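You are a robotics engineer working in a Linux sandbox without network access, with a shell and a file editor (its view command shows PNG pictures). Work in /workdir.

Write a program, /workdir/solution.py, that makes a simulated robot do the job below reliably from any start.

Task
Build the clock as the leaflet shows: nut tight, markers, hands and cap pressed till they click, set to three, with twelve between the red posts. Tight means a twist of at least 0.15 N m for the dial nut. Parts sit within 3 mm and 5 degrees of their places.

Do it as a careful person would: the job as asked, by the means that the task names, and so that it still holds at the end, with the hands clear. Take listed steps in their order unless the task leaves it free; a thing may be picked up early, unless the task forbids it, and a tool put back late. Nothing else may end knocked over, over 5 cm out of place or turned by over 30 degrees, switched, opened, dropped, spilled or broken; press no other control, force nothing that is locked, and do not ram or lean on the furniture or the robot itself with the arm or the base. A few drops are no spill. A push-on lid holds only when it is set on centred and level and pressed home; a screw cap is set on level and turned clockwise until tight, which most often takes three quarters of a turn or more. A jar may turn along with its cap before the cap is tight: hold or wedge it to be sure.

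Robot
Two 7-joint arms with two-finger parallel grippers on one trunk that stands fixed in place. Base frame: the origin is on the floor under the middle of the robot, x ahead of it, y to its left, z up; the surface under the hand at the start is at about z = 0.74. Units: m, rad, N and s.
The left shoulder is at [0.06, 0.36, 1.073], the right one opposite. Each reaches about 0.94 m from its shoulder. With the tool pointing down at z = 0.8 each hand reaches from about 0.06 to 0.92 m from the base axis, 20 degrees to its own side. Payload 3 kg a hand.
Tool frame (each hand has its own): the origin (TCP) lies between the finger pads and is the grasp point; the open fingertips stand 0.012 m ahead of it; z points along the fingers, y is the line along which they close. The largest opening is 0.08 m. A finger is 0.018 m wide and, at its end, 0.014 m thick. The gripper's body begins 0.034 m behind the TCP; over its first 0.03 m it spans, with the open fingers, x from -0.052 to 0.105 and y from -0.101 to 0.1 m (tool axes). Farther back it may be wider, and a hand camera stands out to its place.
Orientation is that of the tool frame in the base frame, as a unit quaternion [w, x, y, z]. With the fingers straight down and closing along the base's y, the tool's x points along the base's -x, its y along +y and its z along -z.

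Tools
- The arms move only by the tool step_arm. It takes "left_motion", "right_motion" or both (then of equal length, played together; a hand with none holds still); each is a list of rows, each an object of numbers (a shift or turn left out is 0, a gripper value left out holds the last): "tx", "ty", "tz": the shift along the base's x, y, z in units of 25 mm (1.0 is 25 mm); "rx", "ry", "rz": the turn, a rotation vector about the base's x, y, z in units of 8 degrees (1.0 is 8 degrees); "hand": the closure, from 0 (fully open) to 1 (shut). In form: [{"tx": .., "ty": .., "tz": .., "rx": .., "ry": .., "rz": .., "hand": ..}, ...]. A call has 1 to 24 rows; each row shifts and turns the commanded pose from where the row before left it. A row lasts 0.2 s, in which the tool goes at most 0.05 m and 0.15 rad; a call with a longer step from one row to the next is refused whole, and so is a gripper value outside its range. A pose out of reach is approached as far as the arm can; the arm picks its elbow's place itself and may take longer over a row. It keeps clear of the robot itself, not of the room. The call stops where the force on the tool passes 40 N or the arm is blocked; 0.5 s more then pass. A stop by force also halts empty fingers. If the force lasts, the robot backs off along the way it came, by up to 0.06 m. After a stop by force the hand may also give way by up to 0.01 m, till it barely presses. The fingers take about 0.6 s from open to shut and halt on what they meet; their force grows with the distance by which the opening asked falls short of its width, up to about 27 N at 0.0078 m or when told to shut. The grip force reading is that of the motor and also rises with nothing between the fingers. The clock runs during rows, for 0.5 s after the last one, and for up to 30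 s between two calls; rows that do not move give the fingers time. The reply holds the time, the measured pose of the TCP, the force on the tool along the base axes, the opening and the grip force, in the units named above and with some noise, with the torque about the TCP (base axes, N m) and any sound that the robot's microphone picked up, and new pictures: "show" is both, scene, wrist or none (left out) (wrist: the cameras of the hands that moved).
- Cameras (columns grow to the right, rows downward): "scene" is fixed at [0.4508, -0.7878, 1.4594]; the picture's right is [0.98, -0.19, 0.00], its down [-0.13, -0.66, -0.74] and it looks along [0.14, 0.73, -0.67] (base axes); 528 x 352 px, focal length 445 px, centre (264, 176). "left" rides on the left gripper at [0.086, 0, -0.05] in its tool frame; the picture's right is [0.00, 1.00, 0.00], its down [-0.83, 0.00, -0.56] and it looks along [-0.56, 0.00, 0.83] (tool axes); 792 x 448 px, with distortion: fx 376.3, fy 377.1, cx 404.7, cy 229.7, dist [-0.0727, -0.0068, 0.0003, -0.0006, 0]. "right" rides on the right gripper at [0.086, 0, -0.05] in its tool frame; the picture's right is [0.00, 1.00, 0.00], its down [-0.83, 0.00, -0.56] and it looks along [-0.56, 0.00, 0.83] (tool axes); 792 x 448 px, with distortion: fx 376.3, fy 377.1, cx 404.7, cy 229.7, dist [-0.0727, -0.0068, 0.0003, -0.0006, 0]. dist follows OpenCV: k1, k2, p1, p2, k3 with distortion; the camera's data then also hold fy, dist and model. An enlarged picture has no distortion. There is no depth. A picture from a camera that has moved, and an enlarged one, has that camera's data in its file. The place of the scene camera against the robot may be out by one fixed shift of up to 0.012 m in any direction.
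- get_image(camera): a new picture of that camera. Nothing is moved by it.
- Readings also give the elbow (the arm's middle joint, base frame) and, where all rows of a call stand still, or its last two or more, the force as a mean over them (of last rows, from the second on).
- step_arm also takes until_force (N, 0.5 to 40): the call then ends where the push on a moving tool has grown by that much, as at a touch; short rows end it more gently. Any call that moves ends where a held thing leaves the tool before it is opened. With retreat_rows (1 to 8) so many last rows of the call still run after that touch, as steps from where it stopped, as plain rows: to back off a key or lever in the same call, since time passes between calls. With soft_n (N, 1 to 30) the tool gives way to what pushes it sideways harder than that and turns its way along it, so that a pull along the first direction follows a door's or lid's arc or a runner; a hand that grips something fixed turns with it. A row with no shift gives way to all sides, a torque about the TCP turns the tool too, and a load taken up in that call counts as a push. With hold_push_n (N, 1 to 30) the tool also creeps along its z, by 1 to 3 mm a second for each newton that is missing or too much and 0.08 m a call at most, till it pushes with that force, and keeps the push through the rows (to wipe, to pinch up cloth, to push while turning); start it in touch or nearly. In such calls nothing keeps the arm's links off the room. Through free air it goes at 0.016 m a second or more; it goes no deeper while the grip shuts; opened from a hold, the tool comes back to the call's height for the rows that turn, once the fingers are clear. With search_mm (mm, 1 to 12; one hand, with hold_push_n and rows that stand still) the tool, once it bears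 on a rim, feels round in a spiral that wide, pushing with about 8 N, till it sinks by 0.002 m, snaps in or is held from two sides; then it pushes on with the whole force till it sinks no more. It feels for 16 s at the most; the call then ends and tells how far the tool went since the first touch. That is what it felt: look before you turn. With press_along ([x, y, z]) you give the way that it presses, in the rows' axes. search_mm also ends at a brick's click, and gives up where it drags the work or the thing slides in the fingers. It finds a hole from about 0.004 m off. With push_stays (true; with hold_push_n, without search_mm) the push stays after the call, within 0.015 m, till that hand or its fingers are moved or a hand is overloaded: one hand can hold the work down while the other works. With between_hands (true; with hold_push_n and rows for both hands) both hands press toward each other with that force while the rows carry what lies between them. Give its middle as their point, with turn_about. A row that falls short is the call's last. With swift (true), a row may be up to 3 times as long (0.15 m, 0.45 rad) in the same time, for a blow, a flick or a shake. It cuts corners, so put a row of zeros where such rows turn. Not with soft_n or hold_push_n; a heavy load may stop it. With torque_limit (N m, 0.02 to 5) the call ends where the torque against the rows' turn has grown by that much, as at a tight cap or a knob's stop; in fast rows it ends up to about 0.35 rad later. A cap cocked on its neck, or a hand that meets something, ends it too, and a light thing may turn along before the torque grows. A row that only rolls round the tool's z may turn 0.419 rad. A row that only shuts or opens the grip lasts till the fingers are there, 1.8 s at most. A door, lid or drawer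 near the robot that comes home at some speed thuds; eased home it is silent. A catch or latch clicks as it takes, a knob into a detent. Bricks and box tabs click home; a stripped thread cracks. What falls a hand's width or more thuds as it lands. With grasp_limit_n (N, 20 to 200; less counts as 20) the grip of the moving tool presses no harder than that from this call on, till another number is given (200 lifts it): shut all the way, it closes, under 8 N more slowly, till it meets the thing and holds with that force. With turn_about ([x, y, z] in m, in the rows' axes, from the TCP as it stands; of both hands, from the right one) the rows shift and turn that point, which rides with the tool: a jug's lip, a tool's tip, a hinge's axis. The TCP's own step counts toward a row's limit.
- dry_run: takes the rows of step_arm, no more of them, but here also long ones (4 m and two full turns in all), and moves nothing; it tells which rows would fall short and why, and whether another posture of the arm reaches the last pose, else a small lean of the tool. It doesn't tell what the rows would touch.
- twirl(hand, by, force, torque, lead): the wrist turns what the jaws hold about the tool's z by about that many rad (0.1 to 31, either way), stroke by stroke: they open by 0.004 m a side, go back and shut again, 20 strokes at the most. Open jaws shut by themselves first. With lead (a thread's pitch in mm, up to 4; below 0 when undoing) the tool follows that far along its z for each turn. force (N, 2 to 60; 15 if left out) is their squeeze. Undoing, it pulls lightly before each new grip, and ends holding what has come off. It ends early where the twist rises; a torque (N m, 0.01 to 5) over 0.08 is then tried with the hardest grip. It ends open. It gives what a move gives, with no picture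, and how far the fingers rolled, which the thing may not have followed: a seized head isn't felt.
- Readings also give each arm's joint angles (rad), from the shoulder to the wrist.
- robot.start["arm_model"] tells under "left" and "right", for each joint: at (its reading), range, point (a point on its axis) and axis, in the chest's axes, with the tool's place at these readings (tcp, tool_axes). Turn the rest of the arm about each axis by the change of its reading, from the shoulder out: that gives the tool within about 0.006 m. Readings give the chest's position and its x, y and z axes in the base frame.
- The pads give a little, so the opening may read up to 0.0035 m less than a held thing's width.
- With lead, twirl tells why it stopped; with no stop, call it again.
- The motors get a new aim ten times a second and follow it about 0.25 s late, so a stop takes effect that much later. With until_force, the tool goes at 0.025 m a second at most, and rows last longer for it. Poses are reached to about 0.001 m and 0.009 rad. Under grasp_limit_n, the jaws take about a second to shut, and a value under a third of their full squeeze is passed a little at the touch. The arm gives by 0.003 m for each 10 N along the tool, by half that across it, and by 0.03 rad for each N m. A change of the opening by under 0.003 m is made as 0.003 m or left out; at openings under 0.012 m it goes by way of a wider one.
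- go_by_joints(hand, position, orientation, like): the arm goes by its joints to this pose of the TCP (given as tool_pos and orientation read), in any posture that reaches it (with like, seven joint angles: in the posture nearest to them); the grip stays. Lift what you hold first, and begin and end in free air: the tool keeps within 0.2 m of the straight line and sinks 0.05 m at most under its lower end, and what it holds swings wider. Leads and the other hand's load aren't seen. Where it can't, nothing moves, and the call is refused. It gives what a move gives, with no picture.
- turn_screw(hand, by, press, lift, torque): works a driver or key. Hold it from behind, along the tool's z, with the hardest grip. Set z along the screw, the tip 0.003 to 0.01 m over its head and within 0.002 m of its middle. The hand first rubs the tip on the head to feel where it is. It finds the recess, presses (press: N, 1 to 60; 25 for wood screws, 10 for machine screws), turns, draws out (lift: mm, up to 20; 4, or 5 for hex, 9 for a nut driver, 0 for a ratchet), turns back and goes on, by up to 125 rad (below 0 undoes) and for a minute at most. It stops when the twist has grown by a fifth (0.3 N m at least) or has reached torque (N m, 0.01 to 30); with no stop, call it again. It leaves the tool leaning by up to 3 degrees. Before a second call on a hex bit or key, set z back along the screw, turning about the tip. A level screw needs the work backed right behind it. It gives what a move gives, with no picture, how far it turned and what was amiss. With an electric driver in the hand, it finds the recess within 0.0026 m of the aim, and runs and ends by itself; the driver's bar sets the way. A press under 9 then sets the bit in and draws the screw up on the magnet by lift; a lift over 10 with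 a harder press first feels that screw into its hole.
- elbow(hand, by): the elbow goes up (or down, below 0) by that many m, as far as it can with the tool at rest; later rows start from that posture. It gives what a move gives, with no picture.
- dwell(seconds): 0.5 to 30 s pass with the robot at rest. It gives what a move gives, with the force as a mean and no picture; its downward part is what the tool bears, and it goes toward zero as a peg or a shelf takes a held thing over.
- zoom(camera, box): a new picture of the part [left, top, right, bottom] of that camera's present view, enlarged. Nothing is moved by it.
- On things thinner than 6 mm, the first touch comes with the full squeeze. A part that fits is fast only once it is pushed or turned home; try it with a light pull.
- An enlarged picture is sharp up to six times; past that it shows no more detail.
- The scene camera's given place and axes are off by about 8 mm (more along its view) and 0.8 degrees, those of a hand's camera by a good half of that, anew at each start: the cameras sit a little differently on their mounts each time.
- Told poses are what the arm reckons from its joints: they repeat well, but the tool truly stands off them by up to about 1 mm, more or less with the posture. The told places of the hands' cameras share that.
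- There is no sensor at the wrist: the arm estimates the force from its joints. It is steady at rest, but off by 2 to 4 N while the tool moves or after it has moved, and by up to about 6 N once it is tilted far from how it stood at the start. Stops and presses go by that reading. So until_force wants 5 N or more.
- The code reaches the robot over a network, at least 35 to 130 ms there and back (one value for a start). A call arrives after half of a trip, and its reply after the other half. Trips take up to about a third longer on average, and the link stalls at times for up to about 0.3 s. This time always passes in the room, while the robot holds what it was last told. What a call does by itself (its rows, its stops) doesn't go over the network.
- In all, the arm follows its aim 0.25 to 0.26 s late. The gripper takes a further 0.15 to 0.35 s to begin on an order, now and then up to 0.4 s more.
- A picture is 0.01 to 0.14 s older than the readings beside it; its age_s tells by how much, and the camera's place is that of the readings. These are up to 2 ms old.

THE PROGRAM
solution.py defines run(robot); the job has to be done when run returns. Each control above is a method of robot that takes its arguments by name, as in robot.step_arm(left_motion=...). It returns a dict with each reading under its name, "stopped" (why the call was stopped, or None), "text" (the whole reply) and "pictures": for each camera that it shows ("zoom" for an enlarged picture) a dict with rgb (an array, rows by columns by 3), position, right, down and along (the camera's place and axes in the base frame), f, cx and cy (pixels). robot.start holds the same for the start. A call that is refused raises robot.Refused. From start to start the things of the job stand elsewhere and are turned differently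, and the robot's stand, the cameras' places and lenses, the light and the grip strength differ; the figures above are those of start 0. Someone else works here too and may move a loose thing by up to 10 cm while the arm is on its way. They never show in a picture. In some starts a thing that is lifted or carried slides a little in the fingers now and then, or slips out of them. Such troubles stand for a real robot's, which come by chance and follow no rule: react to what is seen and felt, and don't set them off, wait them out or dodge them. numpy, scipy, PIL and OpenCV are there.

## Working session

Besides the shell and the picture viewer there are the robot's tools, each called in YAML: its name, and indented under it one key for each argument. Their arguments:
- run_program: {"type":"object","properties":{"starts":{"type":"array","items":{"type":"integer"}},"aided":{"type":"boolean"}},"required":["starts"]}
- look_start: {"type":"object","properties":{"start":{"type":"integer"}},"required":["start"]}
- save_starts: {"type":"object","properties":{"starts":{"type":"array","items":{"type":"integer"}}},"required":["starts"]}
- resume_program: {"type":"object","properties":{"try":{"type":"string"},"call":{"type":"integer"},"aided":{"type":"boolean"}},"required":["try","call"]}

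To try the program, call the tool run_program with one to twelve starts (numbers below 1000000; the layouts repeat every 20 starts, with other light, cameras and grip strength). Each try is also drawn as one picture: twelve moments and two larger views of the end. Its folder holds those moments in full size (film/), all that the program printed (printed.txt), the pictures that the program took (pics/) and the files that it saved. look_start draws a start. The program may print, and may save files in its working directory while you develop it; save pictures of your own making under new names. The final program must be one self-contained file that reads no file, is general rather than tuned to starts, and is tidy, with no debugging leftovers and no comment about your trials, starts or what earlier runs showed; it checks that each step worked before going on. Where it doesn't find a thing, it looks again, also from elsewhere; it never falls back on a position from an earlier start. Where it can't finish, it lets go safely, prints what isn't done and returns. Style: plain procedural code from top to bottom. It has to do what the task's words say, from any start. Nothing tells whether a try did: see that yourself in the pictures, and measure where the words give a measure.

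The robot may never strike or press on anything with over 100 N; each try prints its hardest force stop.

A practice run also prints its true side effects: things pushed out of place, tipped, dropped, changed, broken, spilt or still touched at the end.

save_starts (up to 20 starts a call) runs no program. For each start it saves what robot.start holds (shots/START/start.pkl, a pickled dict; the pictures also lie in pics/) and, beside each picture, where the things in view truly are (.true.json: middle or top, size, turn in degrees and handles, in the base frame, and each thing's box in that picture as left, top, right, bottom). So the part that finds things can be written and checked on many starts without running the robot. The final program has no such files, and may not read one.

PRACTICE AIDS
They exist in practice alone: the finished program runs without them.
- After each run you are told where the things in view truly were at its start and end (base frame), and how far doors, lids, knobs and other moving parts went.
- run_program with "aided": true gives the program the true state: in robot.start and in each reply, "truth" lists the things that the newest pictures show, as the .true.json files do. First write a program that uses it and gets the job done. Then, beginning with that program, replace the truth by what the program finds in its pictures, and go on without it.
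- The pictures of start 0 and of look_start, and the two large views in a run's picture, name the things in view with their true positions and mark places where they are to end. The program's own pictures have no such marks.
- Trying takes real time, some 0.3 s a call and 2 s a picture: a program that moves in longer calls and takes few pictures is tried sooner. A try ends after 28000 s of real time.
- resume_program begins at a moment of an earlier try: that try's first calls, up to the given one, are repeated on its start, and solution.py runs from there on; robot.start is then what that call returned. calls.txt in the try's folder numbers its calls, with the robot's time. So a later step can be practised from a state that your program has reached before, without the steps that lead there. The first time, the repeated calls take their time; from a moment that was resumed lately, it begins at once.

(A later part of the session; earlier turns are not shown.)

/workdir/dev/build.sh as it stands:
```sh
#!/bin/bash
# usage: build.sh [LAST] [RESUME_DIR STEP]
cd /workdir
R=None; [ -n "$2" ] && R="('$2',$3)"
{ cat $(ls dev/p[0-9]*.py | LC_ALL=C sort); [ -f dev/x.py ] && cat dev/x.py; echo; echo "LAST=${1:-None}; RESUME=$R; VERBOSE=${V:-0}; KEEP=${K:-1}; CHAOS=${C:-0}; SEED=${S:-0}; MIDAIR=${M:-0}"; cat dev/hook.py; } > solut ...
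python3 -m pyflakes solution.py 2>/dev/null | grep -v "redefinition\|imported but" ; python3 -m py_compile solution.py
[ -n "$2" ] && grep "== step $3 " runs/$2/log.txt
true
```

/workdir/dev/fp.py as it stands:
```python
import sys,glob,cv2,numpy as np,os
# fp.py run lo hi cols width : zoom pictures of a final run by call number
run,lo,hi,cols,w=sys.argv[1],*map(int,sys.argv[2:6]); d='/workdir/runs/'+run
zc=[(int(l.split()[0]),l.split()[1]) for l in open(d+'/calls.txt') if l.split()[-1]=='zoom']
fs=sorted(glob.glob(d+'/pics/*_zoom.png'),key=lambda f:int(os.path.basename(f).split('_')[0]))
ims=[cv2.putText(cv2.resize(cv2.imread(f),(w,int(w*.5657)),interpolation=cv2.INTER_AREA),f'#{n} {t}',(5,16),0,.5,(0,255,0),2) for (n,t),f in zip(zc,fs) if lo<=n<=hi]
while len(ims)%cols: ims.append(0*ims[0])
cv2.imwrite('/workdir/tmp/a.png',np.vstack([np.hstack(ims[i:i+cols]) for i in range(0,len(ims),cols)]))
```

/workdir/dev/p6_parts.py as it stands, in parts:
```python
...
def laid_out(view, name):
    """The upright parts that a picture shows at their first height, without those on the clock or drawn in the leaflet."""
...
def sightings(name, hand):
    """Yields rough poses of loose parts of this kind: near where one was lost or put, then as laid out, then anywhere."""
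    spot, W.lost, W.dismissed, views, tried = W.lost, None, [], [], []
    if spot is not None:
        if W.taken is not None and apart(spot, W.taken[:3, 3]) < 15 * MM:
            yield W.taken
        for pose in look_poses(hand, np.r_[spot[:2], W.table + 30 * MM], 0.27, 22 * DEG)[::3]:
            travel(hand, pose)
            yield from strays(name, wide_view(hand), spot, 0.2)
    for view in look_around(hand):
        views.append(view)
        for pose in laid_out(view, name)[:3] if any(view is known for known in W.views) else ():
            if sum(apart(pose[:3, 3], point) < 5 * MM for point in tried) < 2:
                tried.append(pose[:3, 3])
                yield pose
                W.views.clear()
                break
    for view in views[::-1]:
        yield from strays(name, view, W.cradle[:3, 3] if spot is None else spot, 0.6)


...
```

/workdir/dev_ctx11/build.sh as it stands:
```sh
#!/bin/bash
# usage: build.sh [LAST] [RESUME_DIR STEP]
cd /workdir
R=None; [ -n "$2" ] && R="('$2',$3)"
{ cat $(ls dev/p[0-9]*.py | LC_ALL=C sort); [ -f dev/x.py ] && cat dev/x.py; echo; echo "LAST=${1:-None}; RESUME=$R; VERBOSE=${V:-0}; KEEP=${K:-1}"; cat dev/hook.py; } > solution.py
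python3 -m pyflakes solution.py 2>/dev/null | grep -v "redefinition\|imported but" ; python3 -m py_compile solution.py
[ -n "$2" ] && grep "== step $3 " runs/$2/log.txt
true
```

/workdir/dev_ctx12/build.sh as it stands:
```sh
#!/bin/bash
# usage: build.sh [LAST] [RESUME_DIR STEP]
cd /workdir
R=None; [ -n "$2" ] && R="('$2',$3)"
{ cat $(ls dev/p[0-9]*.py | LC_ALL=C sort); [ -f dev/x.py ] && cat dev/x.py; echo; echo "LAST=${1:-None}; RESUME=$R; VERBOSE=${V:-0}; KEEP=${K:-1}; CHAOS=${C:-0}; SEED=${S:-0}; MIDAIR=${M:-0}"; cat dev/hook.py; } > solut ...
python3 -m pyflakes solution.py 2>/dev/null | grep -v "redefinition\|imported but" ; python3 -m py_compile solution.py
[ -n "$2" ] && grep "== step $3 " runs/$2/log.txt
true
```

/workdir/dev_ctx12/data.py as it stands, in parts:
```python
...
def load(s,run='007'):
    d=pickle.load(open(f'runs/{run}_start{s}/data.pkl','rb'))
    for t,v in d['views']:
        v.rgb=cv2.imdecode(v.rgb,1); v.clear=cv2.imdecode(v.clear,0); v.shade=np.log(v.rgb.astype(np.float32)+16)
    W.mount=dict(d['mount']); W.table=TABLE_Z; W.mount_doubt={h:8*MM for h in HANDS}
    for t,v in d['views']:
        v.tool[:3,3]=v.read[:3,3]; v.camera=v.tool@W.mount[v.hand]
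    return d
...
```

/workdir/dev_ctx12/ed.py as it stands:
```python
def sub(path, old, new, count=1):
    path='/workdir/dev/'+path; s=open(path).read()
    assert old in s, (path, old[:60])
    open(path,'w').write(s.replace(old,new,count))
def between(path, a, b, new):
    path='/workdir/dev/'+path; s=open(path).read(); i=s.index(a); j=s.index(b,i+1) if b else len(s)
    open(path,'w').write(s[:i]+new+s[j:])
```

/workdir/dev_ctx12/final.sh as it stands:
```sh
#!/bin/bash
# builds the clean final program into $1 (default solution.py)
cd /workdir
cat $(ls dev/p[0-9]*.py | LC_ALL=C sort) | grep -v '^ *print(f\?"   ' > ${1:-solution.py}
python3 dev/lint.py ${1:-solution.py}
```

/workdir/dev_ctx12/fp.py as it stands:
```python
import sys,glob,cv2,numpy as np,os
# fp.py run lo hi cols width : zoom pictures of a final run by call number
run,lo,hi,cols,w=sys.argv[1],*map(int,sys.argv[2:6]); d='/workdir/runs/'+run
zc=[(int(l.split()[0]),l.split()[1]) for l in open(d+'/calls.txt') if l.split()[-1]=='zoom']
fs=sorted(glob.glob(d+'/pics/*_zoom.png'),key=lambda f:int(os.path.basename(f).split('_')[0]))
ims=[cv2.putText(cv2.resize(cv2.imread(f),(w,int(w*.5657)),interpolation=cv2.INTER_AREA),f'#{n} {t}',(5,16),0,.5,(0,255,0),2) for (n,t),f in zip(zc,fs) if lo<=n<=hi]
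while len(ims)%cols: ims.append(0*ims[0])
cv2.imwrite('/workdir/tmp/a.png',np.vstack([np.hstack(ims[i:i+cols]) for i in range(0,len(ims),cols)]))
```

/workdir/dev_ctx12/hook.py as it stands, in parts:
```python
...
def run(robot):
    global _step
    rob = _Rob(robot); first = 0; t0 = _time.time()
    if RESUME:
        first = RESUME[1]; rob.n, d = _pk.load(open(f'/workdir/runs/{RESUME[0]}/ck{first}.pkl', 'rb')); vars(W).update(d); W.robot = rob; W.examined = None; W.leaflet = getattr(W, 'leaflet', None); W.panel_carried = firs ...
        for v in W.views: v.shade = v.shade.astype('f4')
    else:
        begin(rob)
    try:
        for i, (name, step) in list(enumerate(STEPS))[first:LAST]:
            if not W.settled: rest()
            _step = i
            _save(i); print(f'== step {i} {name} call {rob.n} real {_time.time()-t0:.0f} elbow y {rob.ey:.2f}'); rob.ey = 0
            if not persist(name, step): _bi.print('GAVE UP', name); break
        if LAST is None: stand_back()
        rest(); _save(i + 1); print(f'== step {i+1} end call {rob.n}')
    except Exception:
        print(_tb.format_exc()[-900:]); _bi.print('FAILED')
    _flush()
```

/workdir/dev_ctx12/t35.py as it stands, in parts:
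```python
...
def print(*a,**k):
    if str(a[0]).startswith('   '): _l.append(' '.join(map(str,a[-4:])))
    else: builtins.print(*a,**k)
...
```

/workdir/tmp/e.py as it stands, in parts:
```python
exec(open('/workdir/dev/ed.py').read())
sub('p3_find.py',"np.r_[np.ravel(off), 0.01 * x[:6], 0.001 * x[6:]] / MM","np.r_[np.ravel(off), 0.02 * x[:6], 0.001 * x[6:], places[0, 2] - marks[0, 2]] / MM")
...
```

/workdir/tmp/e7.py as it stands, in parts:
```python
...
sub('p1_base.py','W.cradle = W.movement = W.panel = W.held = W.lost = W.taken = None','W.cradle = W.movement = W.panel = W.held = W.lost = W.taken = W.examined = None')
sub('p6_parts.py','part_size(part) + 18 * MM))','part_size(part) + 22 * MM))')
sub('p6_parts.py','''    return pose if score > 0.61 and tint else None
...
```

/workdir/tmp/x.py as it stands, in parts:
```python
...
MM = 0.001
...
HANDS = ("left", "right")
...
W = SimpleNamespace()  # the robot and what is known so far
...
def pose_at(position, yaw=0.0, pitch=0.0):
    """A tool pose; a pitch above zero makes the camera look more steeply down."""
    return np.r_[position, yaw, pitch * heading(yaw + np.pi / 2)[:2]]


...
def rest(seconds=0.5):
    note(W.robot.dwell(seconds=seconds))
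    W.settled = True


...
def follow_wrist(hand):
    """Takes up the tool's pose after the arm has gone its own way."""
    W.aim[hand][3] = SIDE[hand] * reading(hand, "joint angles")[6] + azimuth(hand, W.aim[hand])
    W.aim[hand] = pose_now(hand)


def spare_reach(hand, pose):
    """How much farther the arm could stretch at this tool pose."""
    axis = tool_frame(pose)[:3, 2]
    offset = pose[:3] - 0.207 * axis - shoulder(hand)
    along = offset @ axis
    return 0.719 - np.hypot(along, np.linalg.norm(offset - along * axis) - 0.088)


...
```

```bash
cd /workdir; python3 - <<'E'
exec(open('/workdir/dev/ed.py').read())
sub('hook.py','''        for v in W.views: v.shade = v.shade.astype('f4')
''','''        for v in W.views: v.shade = v.shade.astype('f4')
        rest(); [follow_wrist(h) for h in HANDS]; W.views.clear()
''')
E
dev/build.sh None 074_start207 15
```

```text
== step 15 small marker 5 call 630 real 803 elbow y 0.30
```

resume_program:
  try: "068_start207"
  call: 592

```text
start 207: the program ran to its end; ended at 1487 s after 466 calls; force stops 1, the hardest at 40 N; side effects: none; picture: runs/076_start207/film.png
truly, at the start (base frame, m): clock cradle middle [0.57, -0.125, 0.772], turned -85.0 degrees; clock movement middle [0.432, -0.5, 0.77], turned -105.0 degrees; rubber washer middle [0.608, 0.214, 0.758], turned -90.0 degrees; poured panel middle [0.632, -0.362, 0.792], turned -91.0 degrees; brass washer middle [0.608, 0.16, 0.757], turned -90.0 degrees; dial nut middle [0.616, 0.118, 0.753], turned 17.0 degrees; large marker middle [0.453, 0.213, 0.761], turned -90.0 degrees; small marker middle [0.497, 0.213, 0.761], turned -90.0 degrees; small marker middle [0.497, 0.167, 0.761], turned -90.0 degrees; large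 marker middle [0.453, 0.167, 0.761], turned -90.0 degrees; small marker middle [0.497, 0.121, 0.761], turned -90.0 degrees; small marker middle [0.497, 0.075, 0.761], turned -90.0 degrees; large marker middle [0.453, 0.121, 0.761], turned -90.0 degrees; small marker middle [0.541, 0.213, 0.761], turned -90.0 degrees; small marker middle [0.541, 0.167, 0.761], turned -90.0 degrees; large marker middle [0.453, 0.075, 0.761], turned -90.0 degrees
truly, at the end (base frame, m): clock cradle middle [0.571, -0.119, 0.772], turned -85.0 degrees; clock movement middle [0.58, -0.119, 0.804], turned -85.0 degrees; poured panel middle [0.571, -0.119, 0.797], turned -85.0 degrees; brass washer middle [0.571, -0.119, 0.801], turned -42.0 degrees; dial nut middle [0.609, 0.109, 0.753], turned 9.0 degrees; large marker middle [0.803, -0.016, 0.748], turned 174.0 degrees; small marker middle [0.528, -0.06, 0.802], turned -93.0 degrees; small marker middle [0.504, -0.089, 0.802], turned 108.0 degrees; large marker middle [0.445, 0.167, 0.761], turned -88.0 degrees; small marker middle [0.54, -0.194, 0.807], turned -77.0 degrees; small marker middle [0.631, -0.087, 0.807], turned -68.0 degrees; large marker middle [0.565, -0.054, 0.807], turned -88.0 degrees; small marker middle [0.646, -0.157, 0.806], turned -90.0 degrees; small marker middle [0.511, -0.161, 0.802], turned 106.0 degrees; large marker middle [0.497, -0.126, 0.806], turned -89.0 degrees; small marker middle [0.547, 0.123, 0.765], turned -94.0 degrees
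hour hand: the panel is not where it was
last look at the clock: a large marker is not in its place
last look at the clock: a large marker is not in its place
last look at the clock: a large marker is not in its place
last look at the clock: a large marker is not in its place
last look at the clock: a large marker is not in its place
last look at the clock: a large marker is not in its place
GAVE UP last look at the clock
```

```bash
cd /workdir; f=runs/076_start207/log.txt; awk '/^== step 15 /,/^== step 19 /' $f | grep -v '^  #\|dial' | cut -c1-150; grep -n "limit at 40" $f | cut -c1-200
```

```text
== step 15 small marker 5 call 631 real 1 elbow y 0.15
   part small marker [536.11  75.37 766.06] 0.95 True
   part small marker [536.2   75.08 766.7 ] 0.96 True
   grip [ 0.31 -0.01  5.48] -30 True
   held -0.85 [-0.2  -0.51  5.47] 0.0 0.89
   hole 2 [ 0.33 -0.17  0.01] 0.67
   down [ 0.65 -0.03  0.35]
   pushed True
== step 16 small marker 6 call 664 real 33 elbow y 0.32
   part small marker [520.45 168.71 768.55] 0.73 True
   part small marker [521.37 168.64 768.36] 0.91 True
   stray small marker [521.64 168.63 763.56] [518.85 169.05 766.48] 90 1 0.7 True
   plan left 1 0 0.0 0.001
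   grip [-1.31 -0.01  7.24] 1 False
   set down 90 [0.41 0.15 0.59]
   stray small marker [490.1  -73.76 804.87] [487.76 -74.03 809.87] 1 -5 0.93 True
   part small marker [488.66 -74.49 813.42] 0.94 True
   part small marker [488.78 -74.41 813.79] 0.95 True
   grip [ 0.06 -0.01  3.83] 0 False
   held -0.45 [-0.21 -0.42  3.84] 0.0 0.93
   hole 7 [-0.32  0.14  0.01] 0.75
   down [0.66 0.15 0.75]
   pushed False
   sits [ 0.25 -0.33  1.03] 1.0 0.96
   top press [ 0.08 -1.35  0.62] True
== step 17 small marker 7 call 763 real 160 elbow y 0.34
   part small marker [508.88 215.07 767.09] 0.75 True
   part small marker [509.58 215.13 768.38] 0.8 True
   stray small marker [509.63 215.13 763.83] [507.76 215.75 765.74] 91 -175 0.74 True
   plan left -175 0 0.0 0.007
   grip [-1.27  0.02  7.71] -175 False
   set down 91 [ 0.86 -0.72  0.15]
   stray small marker [488.96 -75.97 804.88] [486.6  -76.13 809.37] 1 -57 0.94 True
   part small marker [487.8  -76.1  813.48] 0.94 True
   part small marker [488.09 -76.23 813.58] 0.95 True
   grip [-0.41  0.    4.59] 0 False
   held -0.06 [-0.44 -0.45  4.59] 0.0 0.85
   hole 4 [ 0.11 -0.22  0.02] 0.67
   down [ 0.34 -0.33  0.71]
   pushed True
== step 18 small marker 8 call 841 real 261 elbow y 0.33
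   part small marker [478.42 167.85 766.96] 0.76 True
   part small marker [479.88 168.07 767.73] 0.89 True
   stray small marker [479.55 168.07 763.58] [476.77 168.12 765.76] 92 3 0.67 True
   plan left 3 0 0.0 0.002
   grip [-0.94 -0.02  8.14] 3 False
   set down 92 [0.65 0.11 0.38]
   stray small marker [490.5  -75.2  804.89] [488.2  -75.63 809.91] 4 16 0.92 True
   part small marker [489.15 -75.52 813.25] 0.93 True
   part small marker [489.32 -75.71 813.85] 0.95 True
   grip [-0.17  0.    4.54] 0 False
   held 0.1 [-0.11 -0.31  4.54] 0.0 0.81
   hole 5 [ 0.14 -0.28  0.02] 0.71
   down [ 0.11 -0.39  1.03]
   pushed True
== step 19 hour hand call 919 real 367 elbow y 0.32
```

```bash
cd /workdir; python3 - <<'E'
import glob,json,os,numpy as np
d='/workdir/runs/068_start205'
calls=[l.split() for l in open(d+'/calls.txt')]
zc=[(int(l[0]),l[1]) for l in calls if l[-1]=='zoom']
fs=sorted(glob.glob(d+'/pics/*_zoom.json'),key=lambda f:int(os.path.basename(f).split('_')[0]))
for (n,t),f in zip(zc,fs):
    if 400<n<560: c=json.load(open(f)); print(n,t,np.round(c['position'],3),np.round(c['right'],2),round(c['f']),end=' | ')
print()
print(' '.join(f"{l[0]}:{l[-1][:2]}({l[1]})" for l in calls if 440<int(l[0])<540))
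E
python3 dev/fp.py 068_start205 440 540 6 316
```

```text
404 674.4 [ 0.525 -0.076  0.926] [-0.  1.  0.] 293 | 407 677.0 [ 0.525 -0.076  0.88 ] [-0.  1.  0.] 812 | 418 698.7 [0.556 0.314 0.96 ] [0.87 0.5  0.  ] 1593 | 422 704.0 [0.472 0.262 0.938] [-0.  1.  0.] 1590 | 436 738.3 [ 0.588 -0.063  1.033] [-0.  1. -0.] 358 | 441 746.6 [ 0.663 -0.09   0.913] [0. 1. 0.] 293 | 442 746.8 [ 0.663 -0.09   0.913] [0. 1. 0.] 975 | 448 753.5 [ 0.706 -0.014  0.913] [ 0.87  0.5  -0.  ] 293 | 449 753.6 [ 0.706 -0.014  0.913] [ 0.87  0.5  -0.  ] 972 | 457 771.3 [ 0.59  -0.062  1.032] [-0.01  1.   -0.  ] 357 | 462 779.7 [ 0.663 -0.091  0.913] [-0.  1.  0.] 293 | 463 779.9 [ 0.663 -0.091  0.913] [-0.  1.  0.] 972 | 469 785.5 [ 0.706 -0.014  0.913] [ 0.87  0.5  -0.  ] 293 | 470 785.7 [ 0.706 -0.014  0.913] [ 0.87  0.5  -0.  ] 973 | 475 792.8 [ 0.448 -0.301  1.159] [ 0.  1. -0.] 538 | 476 792.9 [ 0.448 -0.301  1.159] [ 0.  1. -0.] 562 | 477 793.0 [ 0.448 -0.301  1.159] [ 0.  1. -0.] 556 | 478 793.2 [ 0.448 -0.301  1.159] [ 0.  1. -0.] 574 | 483 801.5 [0.513 0.162 0.931] [0.5  0.87 0.  ] 1631 | 486 803.9 [0.513 0.163 0.851] [0.5  0.87 0.  ] 1342 | 496 817.6 [ 0.663 -0.089  0.925] [-0.  1. -0.] 309 | 499 820.0 [ 0.663 -0.089  0.88 ] [-0.  1. -0.] 797 | 509 833.8 [0.461 0.141 0.931] [0.26 0.96 0.  ] 1617 | 512 836.2 [0.46  0.142 0.851] [0.26 0.96 0.  ] 1337 | 521 848.4 [ 0.641 -0.121  0.924] [-0.    1.    0.01] 305 | 524 850.8 [ 0.642 -0.121  0.88 ] [-0.    1.    0.01] 786 | 534 866.6 [0.47  0.17  1.099] [-0.  1. -0.] 538 | 535 866.7 [0.47  0.17  1.099] [-0.  1. -0.] 562 | 536 866.8 [0.47  0.17  1.099] [-0.  1. -0.] 556 | 537 866.9 [0.47  0.17  1.099] [-0.  1. -0.] 574 | 541 871.3 [0.5   0.213 0.931] [-0.  1. -0.] 1583 | 544 873.6 [0.5   0.214 0.851] [-0.  1. -0.] 1326 | 553 885.3 [ 0.653 -0.017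  0.925] [0. 1. 0.] 293 | 556 887.9 [ 0.653 -0.015  0.881] [ 0.    1.   -0.01] 804 | 
441:zo(746.6) 442:zo(746.8) 443:st(747.6) 444:st(748.5) 445:go(751.5) 446:st(752.3) 447:dw(753.4) 448:zo(753.5) 449:zo(753.6) 450:st(754.5) 451:st(757.4) 452:dw(758.5) 453:st(763.4) 454:go(766.8) 455:st(770.0) 456:dw(771.1) 457:zo(771.3) 458:go(774.3) 459:st(777.6) 460:st(778.6) 461:dw(779.6) 462:zo(779.7) 463:zo(779.9) 464:st(780.7) 465:st(781.5) 466:go(783.5) 467:st(784.4) 468:dw(785.5) 469:zo(785.5) 470:zo(785.7) 471:st(786.6) 472:st(789.1) 473:go(791.7) 474:dw(792.7) 475:zo(792.8) 476:zo(792.9) 477:zo(793.0) 478:zo(793.2) 479:st(795.1) 480:st(798.2) 481:go(800.4) 482:dw(801.4) 483:zo(801.5) 484:st(802.8) 485:dw(803.8) 486:zo(803.9) 487:st(804.7) 488:st(806.8) 489:st(807.9) 490:st(809.1) 491:st(810.3) 492:st(813.8) 493:go(815.7) 494:st(816.5) 495:dw(817.5) 496:zo(817.6) 497:st(818.9) 498:dw(819.9) 499:zo(820.0) 500:st(821.0) 501:st(823.0) 502:st(825.2) 503:st(827.2) 504:st(828.2) 505:st(829.4) 506:st(830.4) 507:st(832.7) 508:dw(833.8) 509:zo(833.8) 510:st(835.0) 511:dw(836.1) 512:zo(836.2) 513:st(837.0) 514:st(839.1) 515:st(840.3) 516:st(841.5) 517:st(842.7) 518:st(846.5) 519:st(847.2) 520:dw(848.3) 521:zo(848.4) 522:st(849.7) 523:dw(850.7) 524:zo(850.8) 525:st(851.8) 526:st(853.9) 527:st(856.1) 528:st(858.1) 529:st(859.1) 530:st(860.3) 531:st(863.5) 532:st(865.5) 533:dw(866.5) 534:zo(866.6) 535:zo(866.7) 536:zo(866.8) 537:zo(866.9) 538:st(868.8) 539:st(870.2)
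```

View /workdir/tmp/a.png

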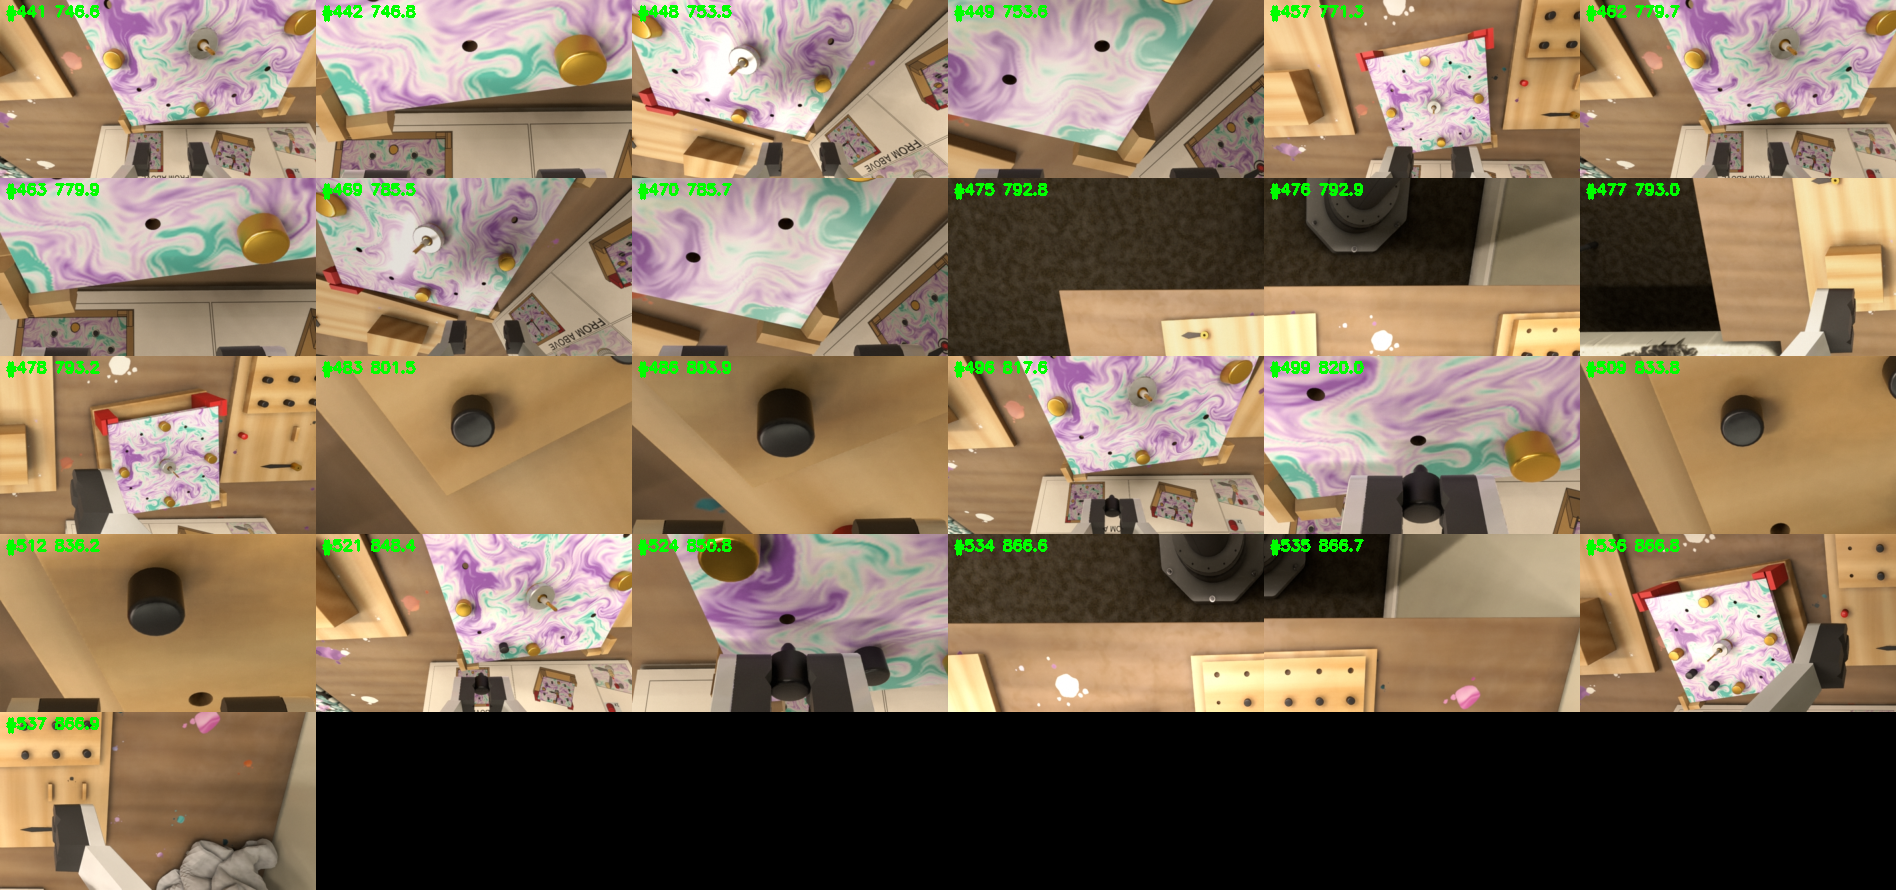

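```bash
cd /workdir; awk '$1>=404 && $1<=442' runs/068_start205/calls.txt | awk '{printf "%s:%s(%s) ", $1, substr($4,1,2), $2}'; python3 dev/fp.py 068_start205 404 440 4 470; sed -n 1,200p dev/p4_handle.py; grep -h "^   plan" runs/0[56]*/log.txt | awk '{print $2,$4}' | sort | uniq -c
```

```text
404:zo(674.4) 405:st(675.6) 406:dw(676.9) 407:zo(677.0) 408:st(678.0) 409:st(679.9) 410:st(682.1) 411:st(684.2) 412:st(685.2) 413:st(686.6) 414:go(689.3) 415:st(693.9) 416:go(697.6) 417:dw(698.6) 418:zo(698.7) 419:st(700.7) 420:go(702.8) 421:dw(703.9) 422:zo(704.0) 423:st(711.7) 424:st(712.5) 425:go(715.4) 426:st(716.6) 427:st(721.6) 428:st(724.9) 429:st(725.7) 430:dw(726.7) 431:st(727.7) 432:st(728.9) 433:st(734.0) 434:st(737.2) 435:dw(738.2) 436:zo(738.3) 437:go(741.3) 438:st(744.7) 439:st(745.5) 440:dw(746.5) 441:zo(746.6) 442:zo(746.8) 

# ---------------------------------------------------------------- getting about and looking around

CARRY = 140 * MM  # the height above the table at which the tool travels
PARKING = {"left": (0.5, 0.35, 1.2), "right": (0.36, -0.44, 1.05)}
LOOKOUTS = {"left": ((0.53, 0.17, 1.02, 22), (0.42, 0.17, 1.02, 22), (0.6, 0.2, 1.02, 15), (0.48, -0.04, 1.04, 22),
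                     (0.62, 0.02, 1.04, 15)),  # the tool's place and its pitch in degrees
            "right": ((0.51, -0.3, 1.08, 22), (0.42, -0.33, 1.02, 22), (0.6, -0.35, 1.02, 15), (0.48, -0.1, 1.04, 22),
                      (0.62, -0.14, 1.04, 15))}
CALIBRATION_VIEWS = ((-70, 12, 0.22), (0, -8, 0.27), (0, 18, 0.2), (80, 25, 0.2), (160, 12, 0.22))  # yaw, pitch, range


def other(hand):
    return HANDS[hand == "left"]


def is_unsafe(hand, pose):
    """Whether the left elbow, which may have a wall beside it, would swing outward at this tool pose."""
    return hand == "left" and cramped(hand, pose) > 5 * MM


def rise(hand):
    """Straight up to the travelling height."""
    for _ in range(2):
        short = W.table + CARRY - W.aim[hand][2]
        if short > 3 * MM:
            lift(hand, short, 0.2)


def swing(hand, goal):
    """Goes to a tool pose by the joints, which leaves turns to the last one and sets the elbow upright over the arm."""
    joints, angle = reading(hand, "joint angles"), azimuth(hand, goal)
    like = [-SIDE[hand] * angle, joints[1], 0.0, joints[3], 0.0, joints[5], SIDE[hand] * (goal[3] - angle)]
    x, y, z, w = Rotation.from_matrix(tool_frame(goal)[:3, :3]).as_quat().tolist()
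    try:
        reply = note(W.robot.go_by_joints(hand=hand, position=goal[:3].tolist(), orientation=[w, x, y, z],
                                          like=[float(joint) for joint in like]))
    except W.robot.Refused:
        print("   swing refused", hand, goal, joints)
        move(hand, goal)
        return
    W.aim[hand] = goal.copy()
    if reply["stopped"]:
        W.aim[hand] = pose_now(hand)
        raise Trouble(f"a turn was stopped: {reply['stopped']}")


def cross(hand, goal):
    """A move high above the table. Big turns by rows would swing the elbow out, so they are left to the wrist.
    An elbow that has drifted is set upright; the tool dips meanwhile, so over the clock it goes higher first."""
    unturned = goal.copy()
    unturned[3] = W.aim[hand][3] + azimuth(hand, goal) - azimuth(hand, W.aim[hand])
    small = abs(goal[3] - unturned[3]) < 50 * DEG
    if small or np.abs(unturned - W.aim[hand]).max() > 2 * MM:
        move(hand, goal if small else unturned)
    drift = abs(reading(hand, "joint angles")[2])
    if drift > 0.5 and goal[2] < W.table + 0.2 and W.cradle is not None and apart(goal, W.cradle[:3, 3]) < 0.14:
        move(hand, raised(W.aim[hand], 50 * MM))
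        swing(hand, raised(goal, 50 * MM))
        move(hand, goal)
    elif drift > 0.3 or not small:
        swing(hand, goal)


def park(hand):
    """Takes a hand out of the way. The left arm goes by its joints, since on a straight way its elbow would swing outward."""
    goal = pose_at(PARKING[hand])
    if np.abs(W.aim[hand] - goal).max() > 0.02:
        rise(hand)
        neutral = np.r_[W.aim[hand][:3], azimuth(hand, W.aim[hand]), W.aim[hand][4:]]
        if abs(neutral[3] - W.aim[hand][3]) > 120 * DEG:
            swing(hand, neutral)
        (swing if hand == "left" else cross)(hand, goal)


def travel(hand, goal):
    """Up, across and down to a tool pose, with the other hand out of the way."""
    if is_unsafe(hand, goal):
        raise Trouble("the left elbow has no room for this move")
    park(other(hand))
    if apart(goal, W.aim[hand]) > 15 * MM or np.abs(goal[3:] - W.aim[hand][3:]).max() > 10 * DEG:
        rise(hand)
        cross(hand, raised(goal, max(0.0, W.table + CARRY - goal[2])))
        if goal[2] > W.table + CARRY - MM:
            return
    move(hand, goal)


def lookout(hand, index):
    *position, pitch = LOOKOUTS[hand][index]
    return pose_at(position, 0.0, pitch * DEG)


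def look_around(hand):
    """Yields wide pictures of the table: the latest ones first, then new ones from place after place."""
    yield from sorted(W.views[::-1], key=lambda view: view.hand != hand)[:4]
    for looker in (hand, other(hand)):
        for index in range(len(LOOKOUTS[looker])):
            travel(looker, lookout(looker, index))
            W.views.append(wide_view(looker))
            yield W.views[-1]


def calibration_marks(view):
    """The panel's holes for the right camera, the markers in their rack for the left one."""
    if view.hand == "right":
        panel = find_panel(view, W.table + PANEL_ON_BLOCK)
        if panel is None:
            return [], []
        panel[:3, 3] = on_level(view, project(view, panel[:3, 3]), W.table + PANEL_ON_BLOCK)
        outlines = [partial(hole_outline, hole_kind(hour)) for hour in range(12)]
        return outlines, place(panel, hole_places())
    markers = [(name, pose) for name in ("small marker", "large marker") for pose in find_parts(view, name)]
    middle = np.median([pose[:3, 3] for _, pose in markers] or [np.zeros(3)], 0)
    markers = [(name, pose) for name, pose in markers if apart(pose[:3, 3], middle) < 0.13]
    if len(markers) < 6:
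        return [], []
    pixels = project(view, [pose[:3, 3] for _, pose in markers])
    return ([partial(round_outline, PARTS[name]) for name, _ in markers],
            on_level(view, pixels, W.table + PARTS["small marker"].top))


def calibrate(hand):
    """Finds how a camera really sits on its hand, by looking at the same marks from all round."""
    for index in (0, 1, 0, 2, 3):
        W.mount[hand] = W.told_mount[hand]
        travel(hand, lookout(hand, index))
        overview = wide_view(hand)
        outlines, marks = calibration_marks(overview)
        if not outlines:
            continue
        views = []
        for yaw, pitch, distance in CALIBRATION_VIEWS:
            yaw = yaw if hand == "right" else -yaw - 20
            poses = [viewpoint(hand, np.mean(marks, 0), distance, yaw * DEG, (pitch + more) * DEG)
                     for more in sorted(range(-24, 25, 3), key=abs)]
            travel(hand, min(poses, key=partial(cramped, hand, margin=25 * MM)))
            views.append(close_view(hand, marks, 25 * MM))
        marks, spread = solve_mount(views, outlines, marks, rigid=hand == "right")
        if spread < 0.5 * MM:
            W.mount_doubt[hand] = 1.5 * MM
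            overview.camera = overview.tool @ W.mount[hand]
            W.views.append(overview)
            if hand == "right":
                W.table = marks[0, 2] - PANEL_ON_BLOCK
            return
    raise Trouble(f"the {hand} camera could not be calibrated")


# ---------------------------------------------------------------- gripping and feeling

def touch_down(hand, z, force=6.0, step=1.0 * MM):
    """Lowers the tool slowly to the height z. Returns whether it touched something on the way.
    The force reading is noisy, so a touch well above that height counts only if it comes again."""
    for _ in range(2):
        goal = raised(W.aim[hand], z - W.aim[hand][2])
        touched = play(lines({hand: goal}, step / 0.2), until_force=force) is not None
        if not touched or W.aim[hand][2] < z + 9 * MM:
            break
    return touched


def grip(hand, width):
    """Shuts the jaws. Returns whether they stand as on a thing of this width."""
    set_jaws(hand, 0)
    return width - 4.5 * MM < opening(hand) < width + 1.5 * MM


def hold(hand, name, pose):
    """Notes that the jaws have gripped a thing at this pose. Rubber gives, and the movement's shaft has thinner steps."""
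    least = {"rubber washer": 15 * MM, "movement": LEAST_OPENING}.get(name, opening(hand) - 2.5 * MM)
    W.held = SimpleNamespace(hand=hand, name=name, pose=inverse(tool_now(hand)) @ pose, least=least, spoiled=False)


def let_go():
    hand, W.held = W.held.hand, None
    set_jaws(hand, opening(hand) + 10 * MM)
    lift(hand, 30 * MM)


def push(hand, force, seconds=1.6, **options):
    """Presses straight down with this force."""
    rows = {hand + "_motion": [row()] * round(seconds / 0.2)}
    note(W.robot.step_arm(**rows, hold_push_n=force, press_along=[0, 0, -1], **options))
    W.aim[hand] = pose_now(hand)


def clearance(pose, floor):
    """How far the hand's body and camera stay from the clock and from a level floor at this tool pose."""
    points = place(tool_frame(pose), HAND_POINTS)
    local = place(inverse(W.cradle), points)
    level = np.abs(local[:, :2]).max(1)
    return min(points[:, 2].min() - floor, *(np.maximum(level - half, local[:, 2] - top).min() for half, top in CLOCK_STEPS))


def yaw_choices(hand, position, yaws):
    """The given yaws and their full turns that the wrist can take at this place, nearest to neutral first."""
    choices = [wrap(yaw) + turns * 2 * np.pi for yaw in yaws for turns in (-1, 0, 1)]
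    return sorted((yaw for yaw in choices if spare_roll(hand, pose_at(position, yaw)) > 8 * DEG), key=abs)
      1 left -15
     16 left 0
      1 left 40
      1 right -15
      3 right 0
      1 right 15
      1 right 30
      1 right 40
```

View /workdir/tmp/a.png

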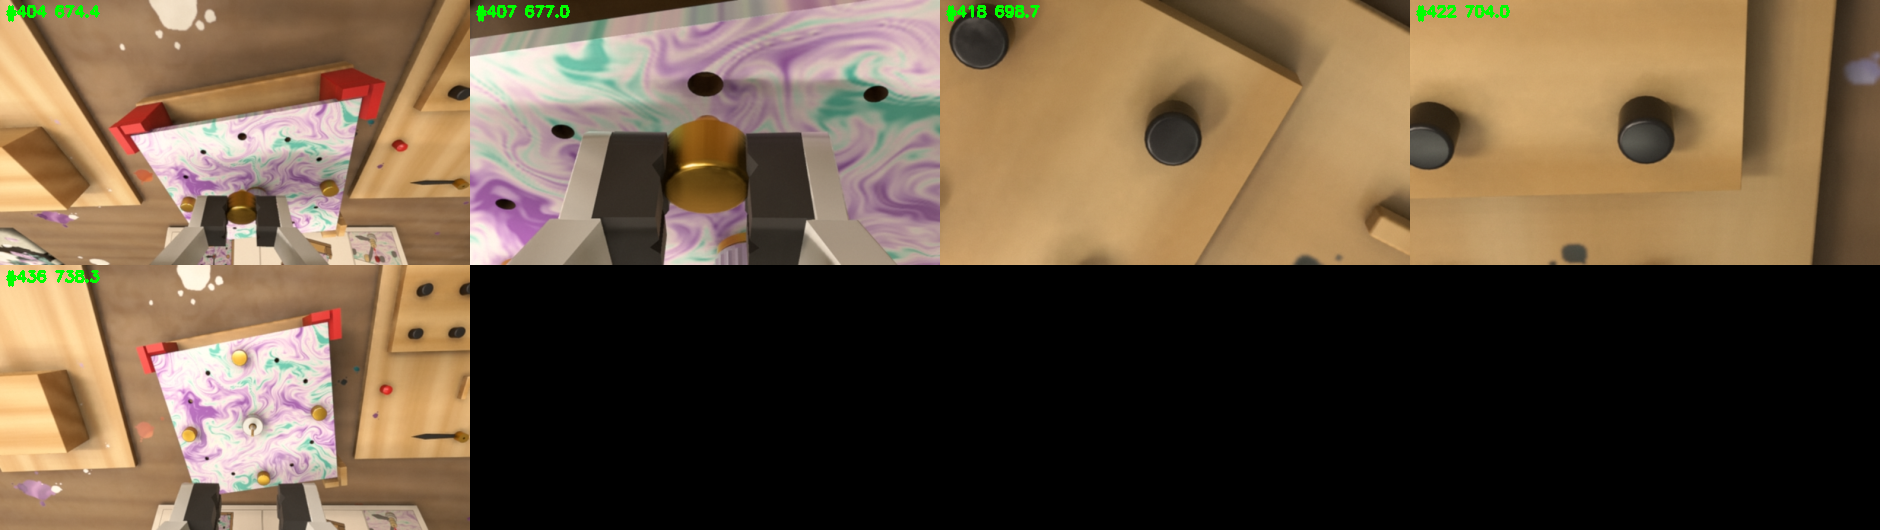

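```bash
cd /workdir; python3 - <<'E'
exec(open('/workdir/dev/ed.py').read())
f='p6_parts.py'
sub(f,'''        for pose in laid_out(view, name)[:3] if any(view is known for known in W.views) else ():
''','''        found = laid_out(view, name) if any(view is known for known in W.views) else []
        for pose in sorted(found, key=lambda pose: -min(spare_reach(hand, pose_at(pose[:3, 3])), 60 * MM))[:3]:
''')
sub(f,'''    """Yields rough poses of loose parts of this kind: near where one was lost or put, then as laid out, then anywhere."""
''','''    """Yields rough poses of loose parts of this kind: near where one was lost or put, then as laid out, then anywhere.
    Of those laid out, the ones within the hand's easy reach come first."""
''')
E
dev/final.sh tmp/x.py | tail -1; K=0 dev/build.sh; ls -d runs/0[0-3]* | head -100 | tr '\n' ' ' | cut -c1-600; du -shc runs/0[0-2]* | tail -1
```

```text
2434 lines; longest 130 ; over 130: []
runs/002_start0 runs/003_start0 runs/004_start0 runs/005_start0 runs/006_start0 runs/007_start1 runs/007_start10 runs/007_start14 runs/007_start18 runs/007_start3 runs/007_start4 runs/008_start0 runs/008_start14 runs/008_start9 runs/009_start14 runs/010_start14 runs/011_start14 runs/012_start14 runs/013_start14 runs/014_start14 runs/015_start14 runs/016_start14 runs/017_start14 runs/018_start14 runs/019_start14 runs/020_start14 runs/021_start14 runs/022_start14 runs/023_start14 runs/024_start0 runs/024_start3 runs/024_start6 runs/024_start9 runs/025_start26 runs/025_start3 runs/025_start9 runs
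15G	total
```

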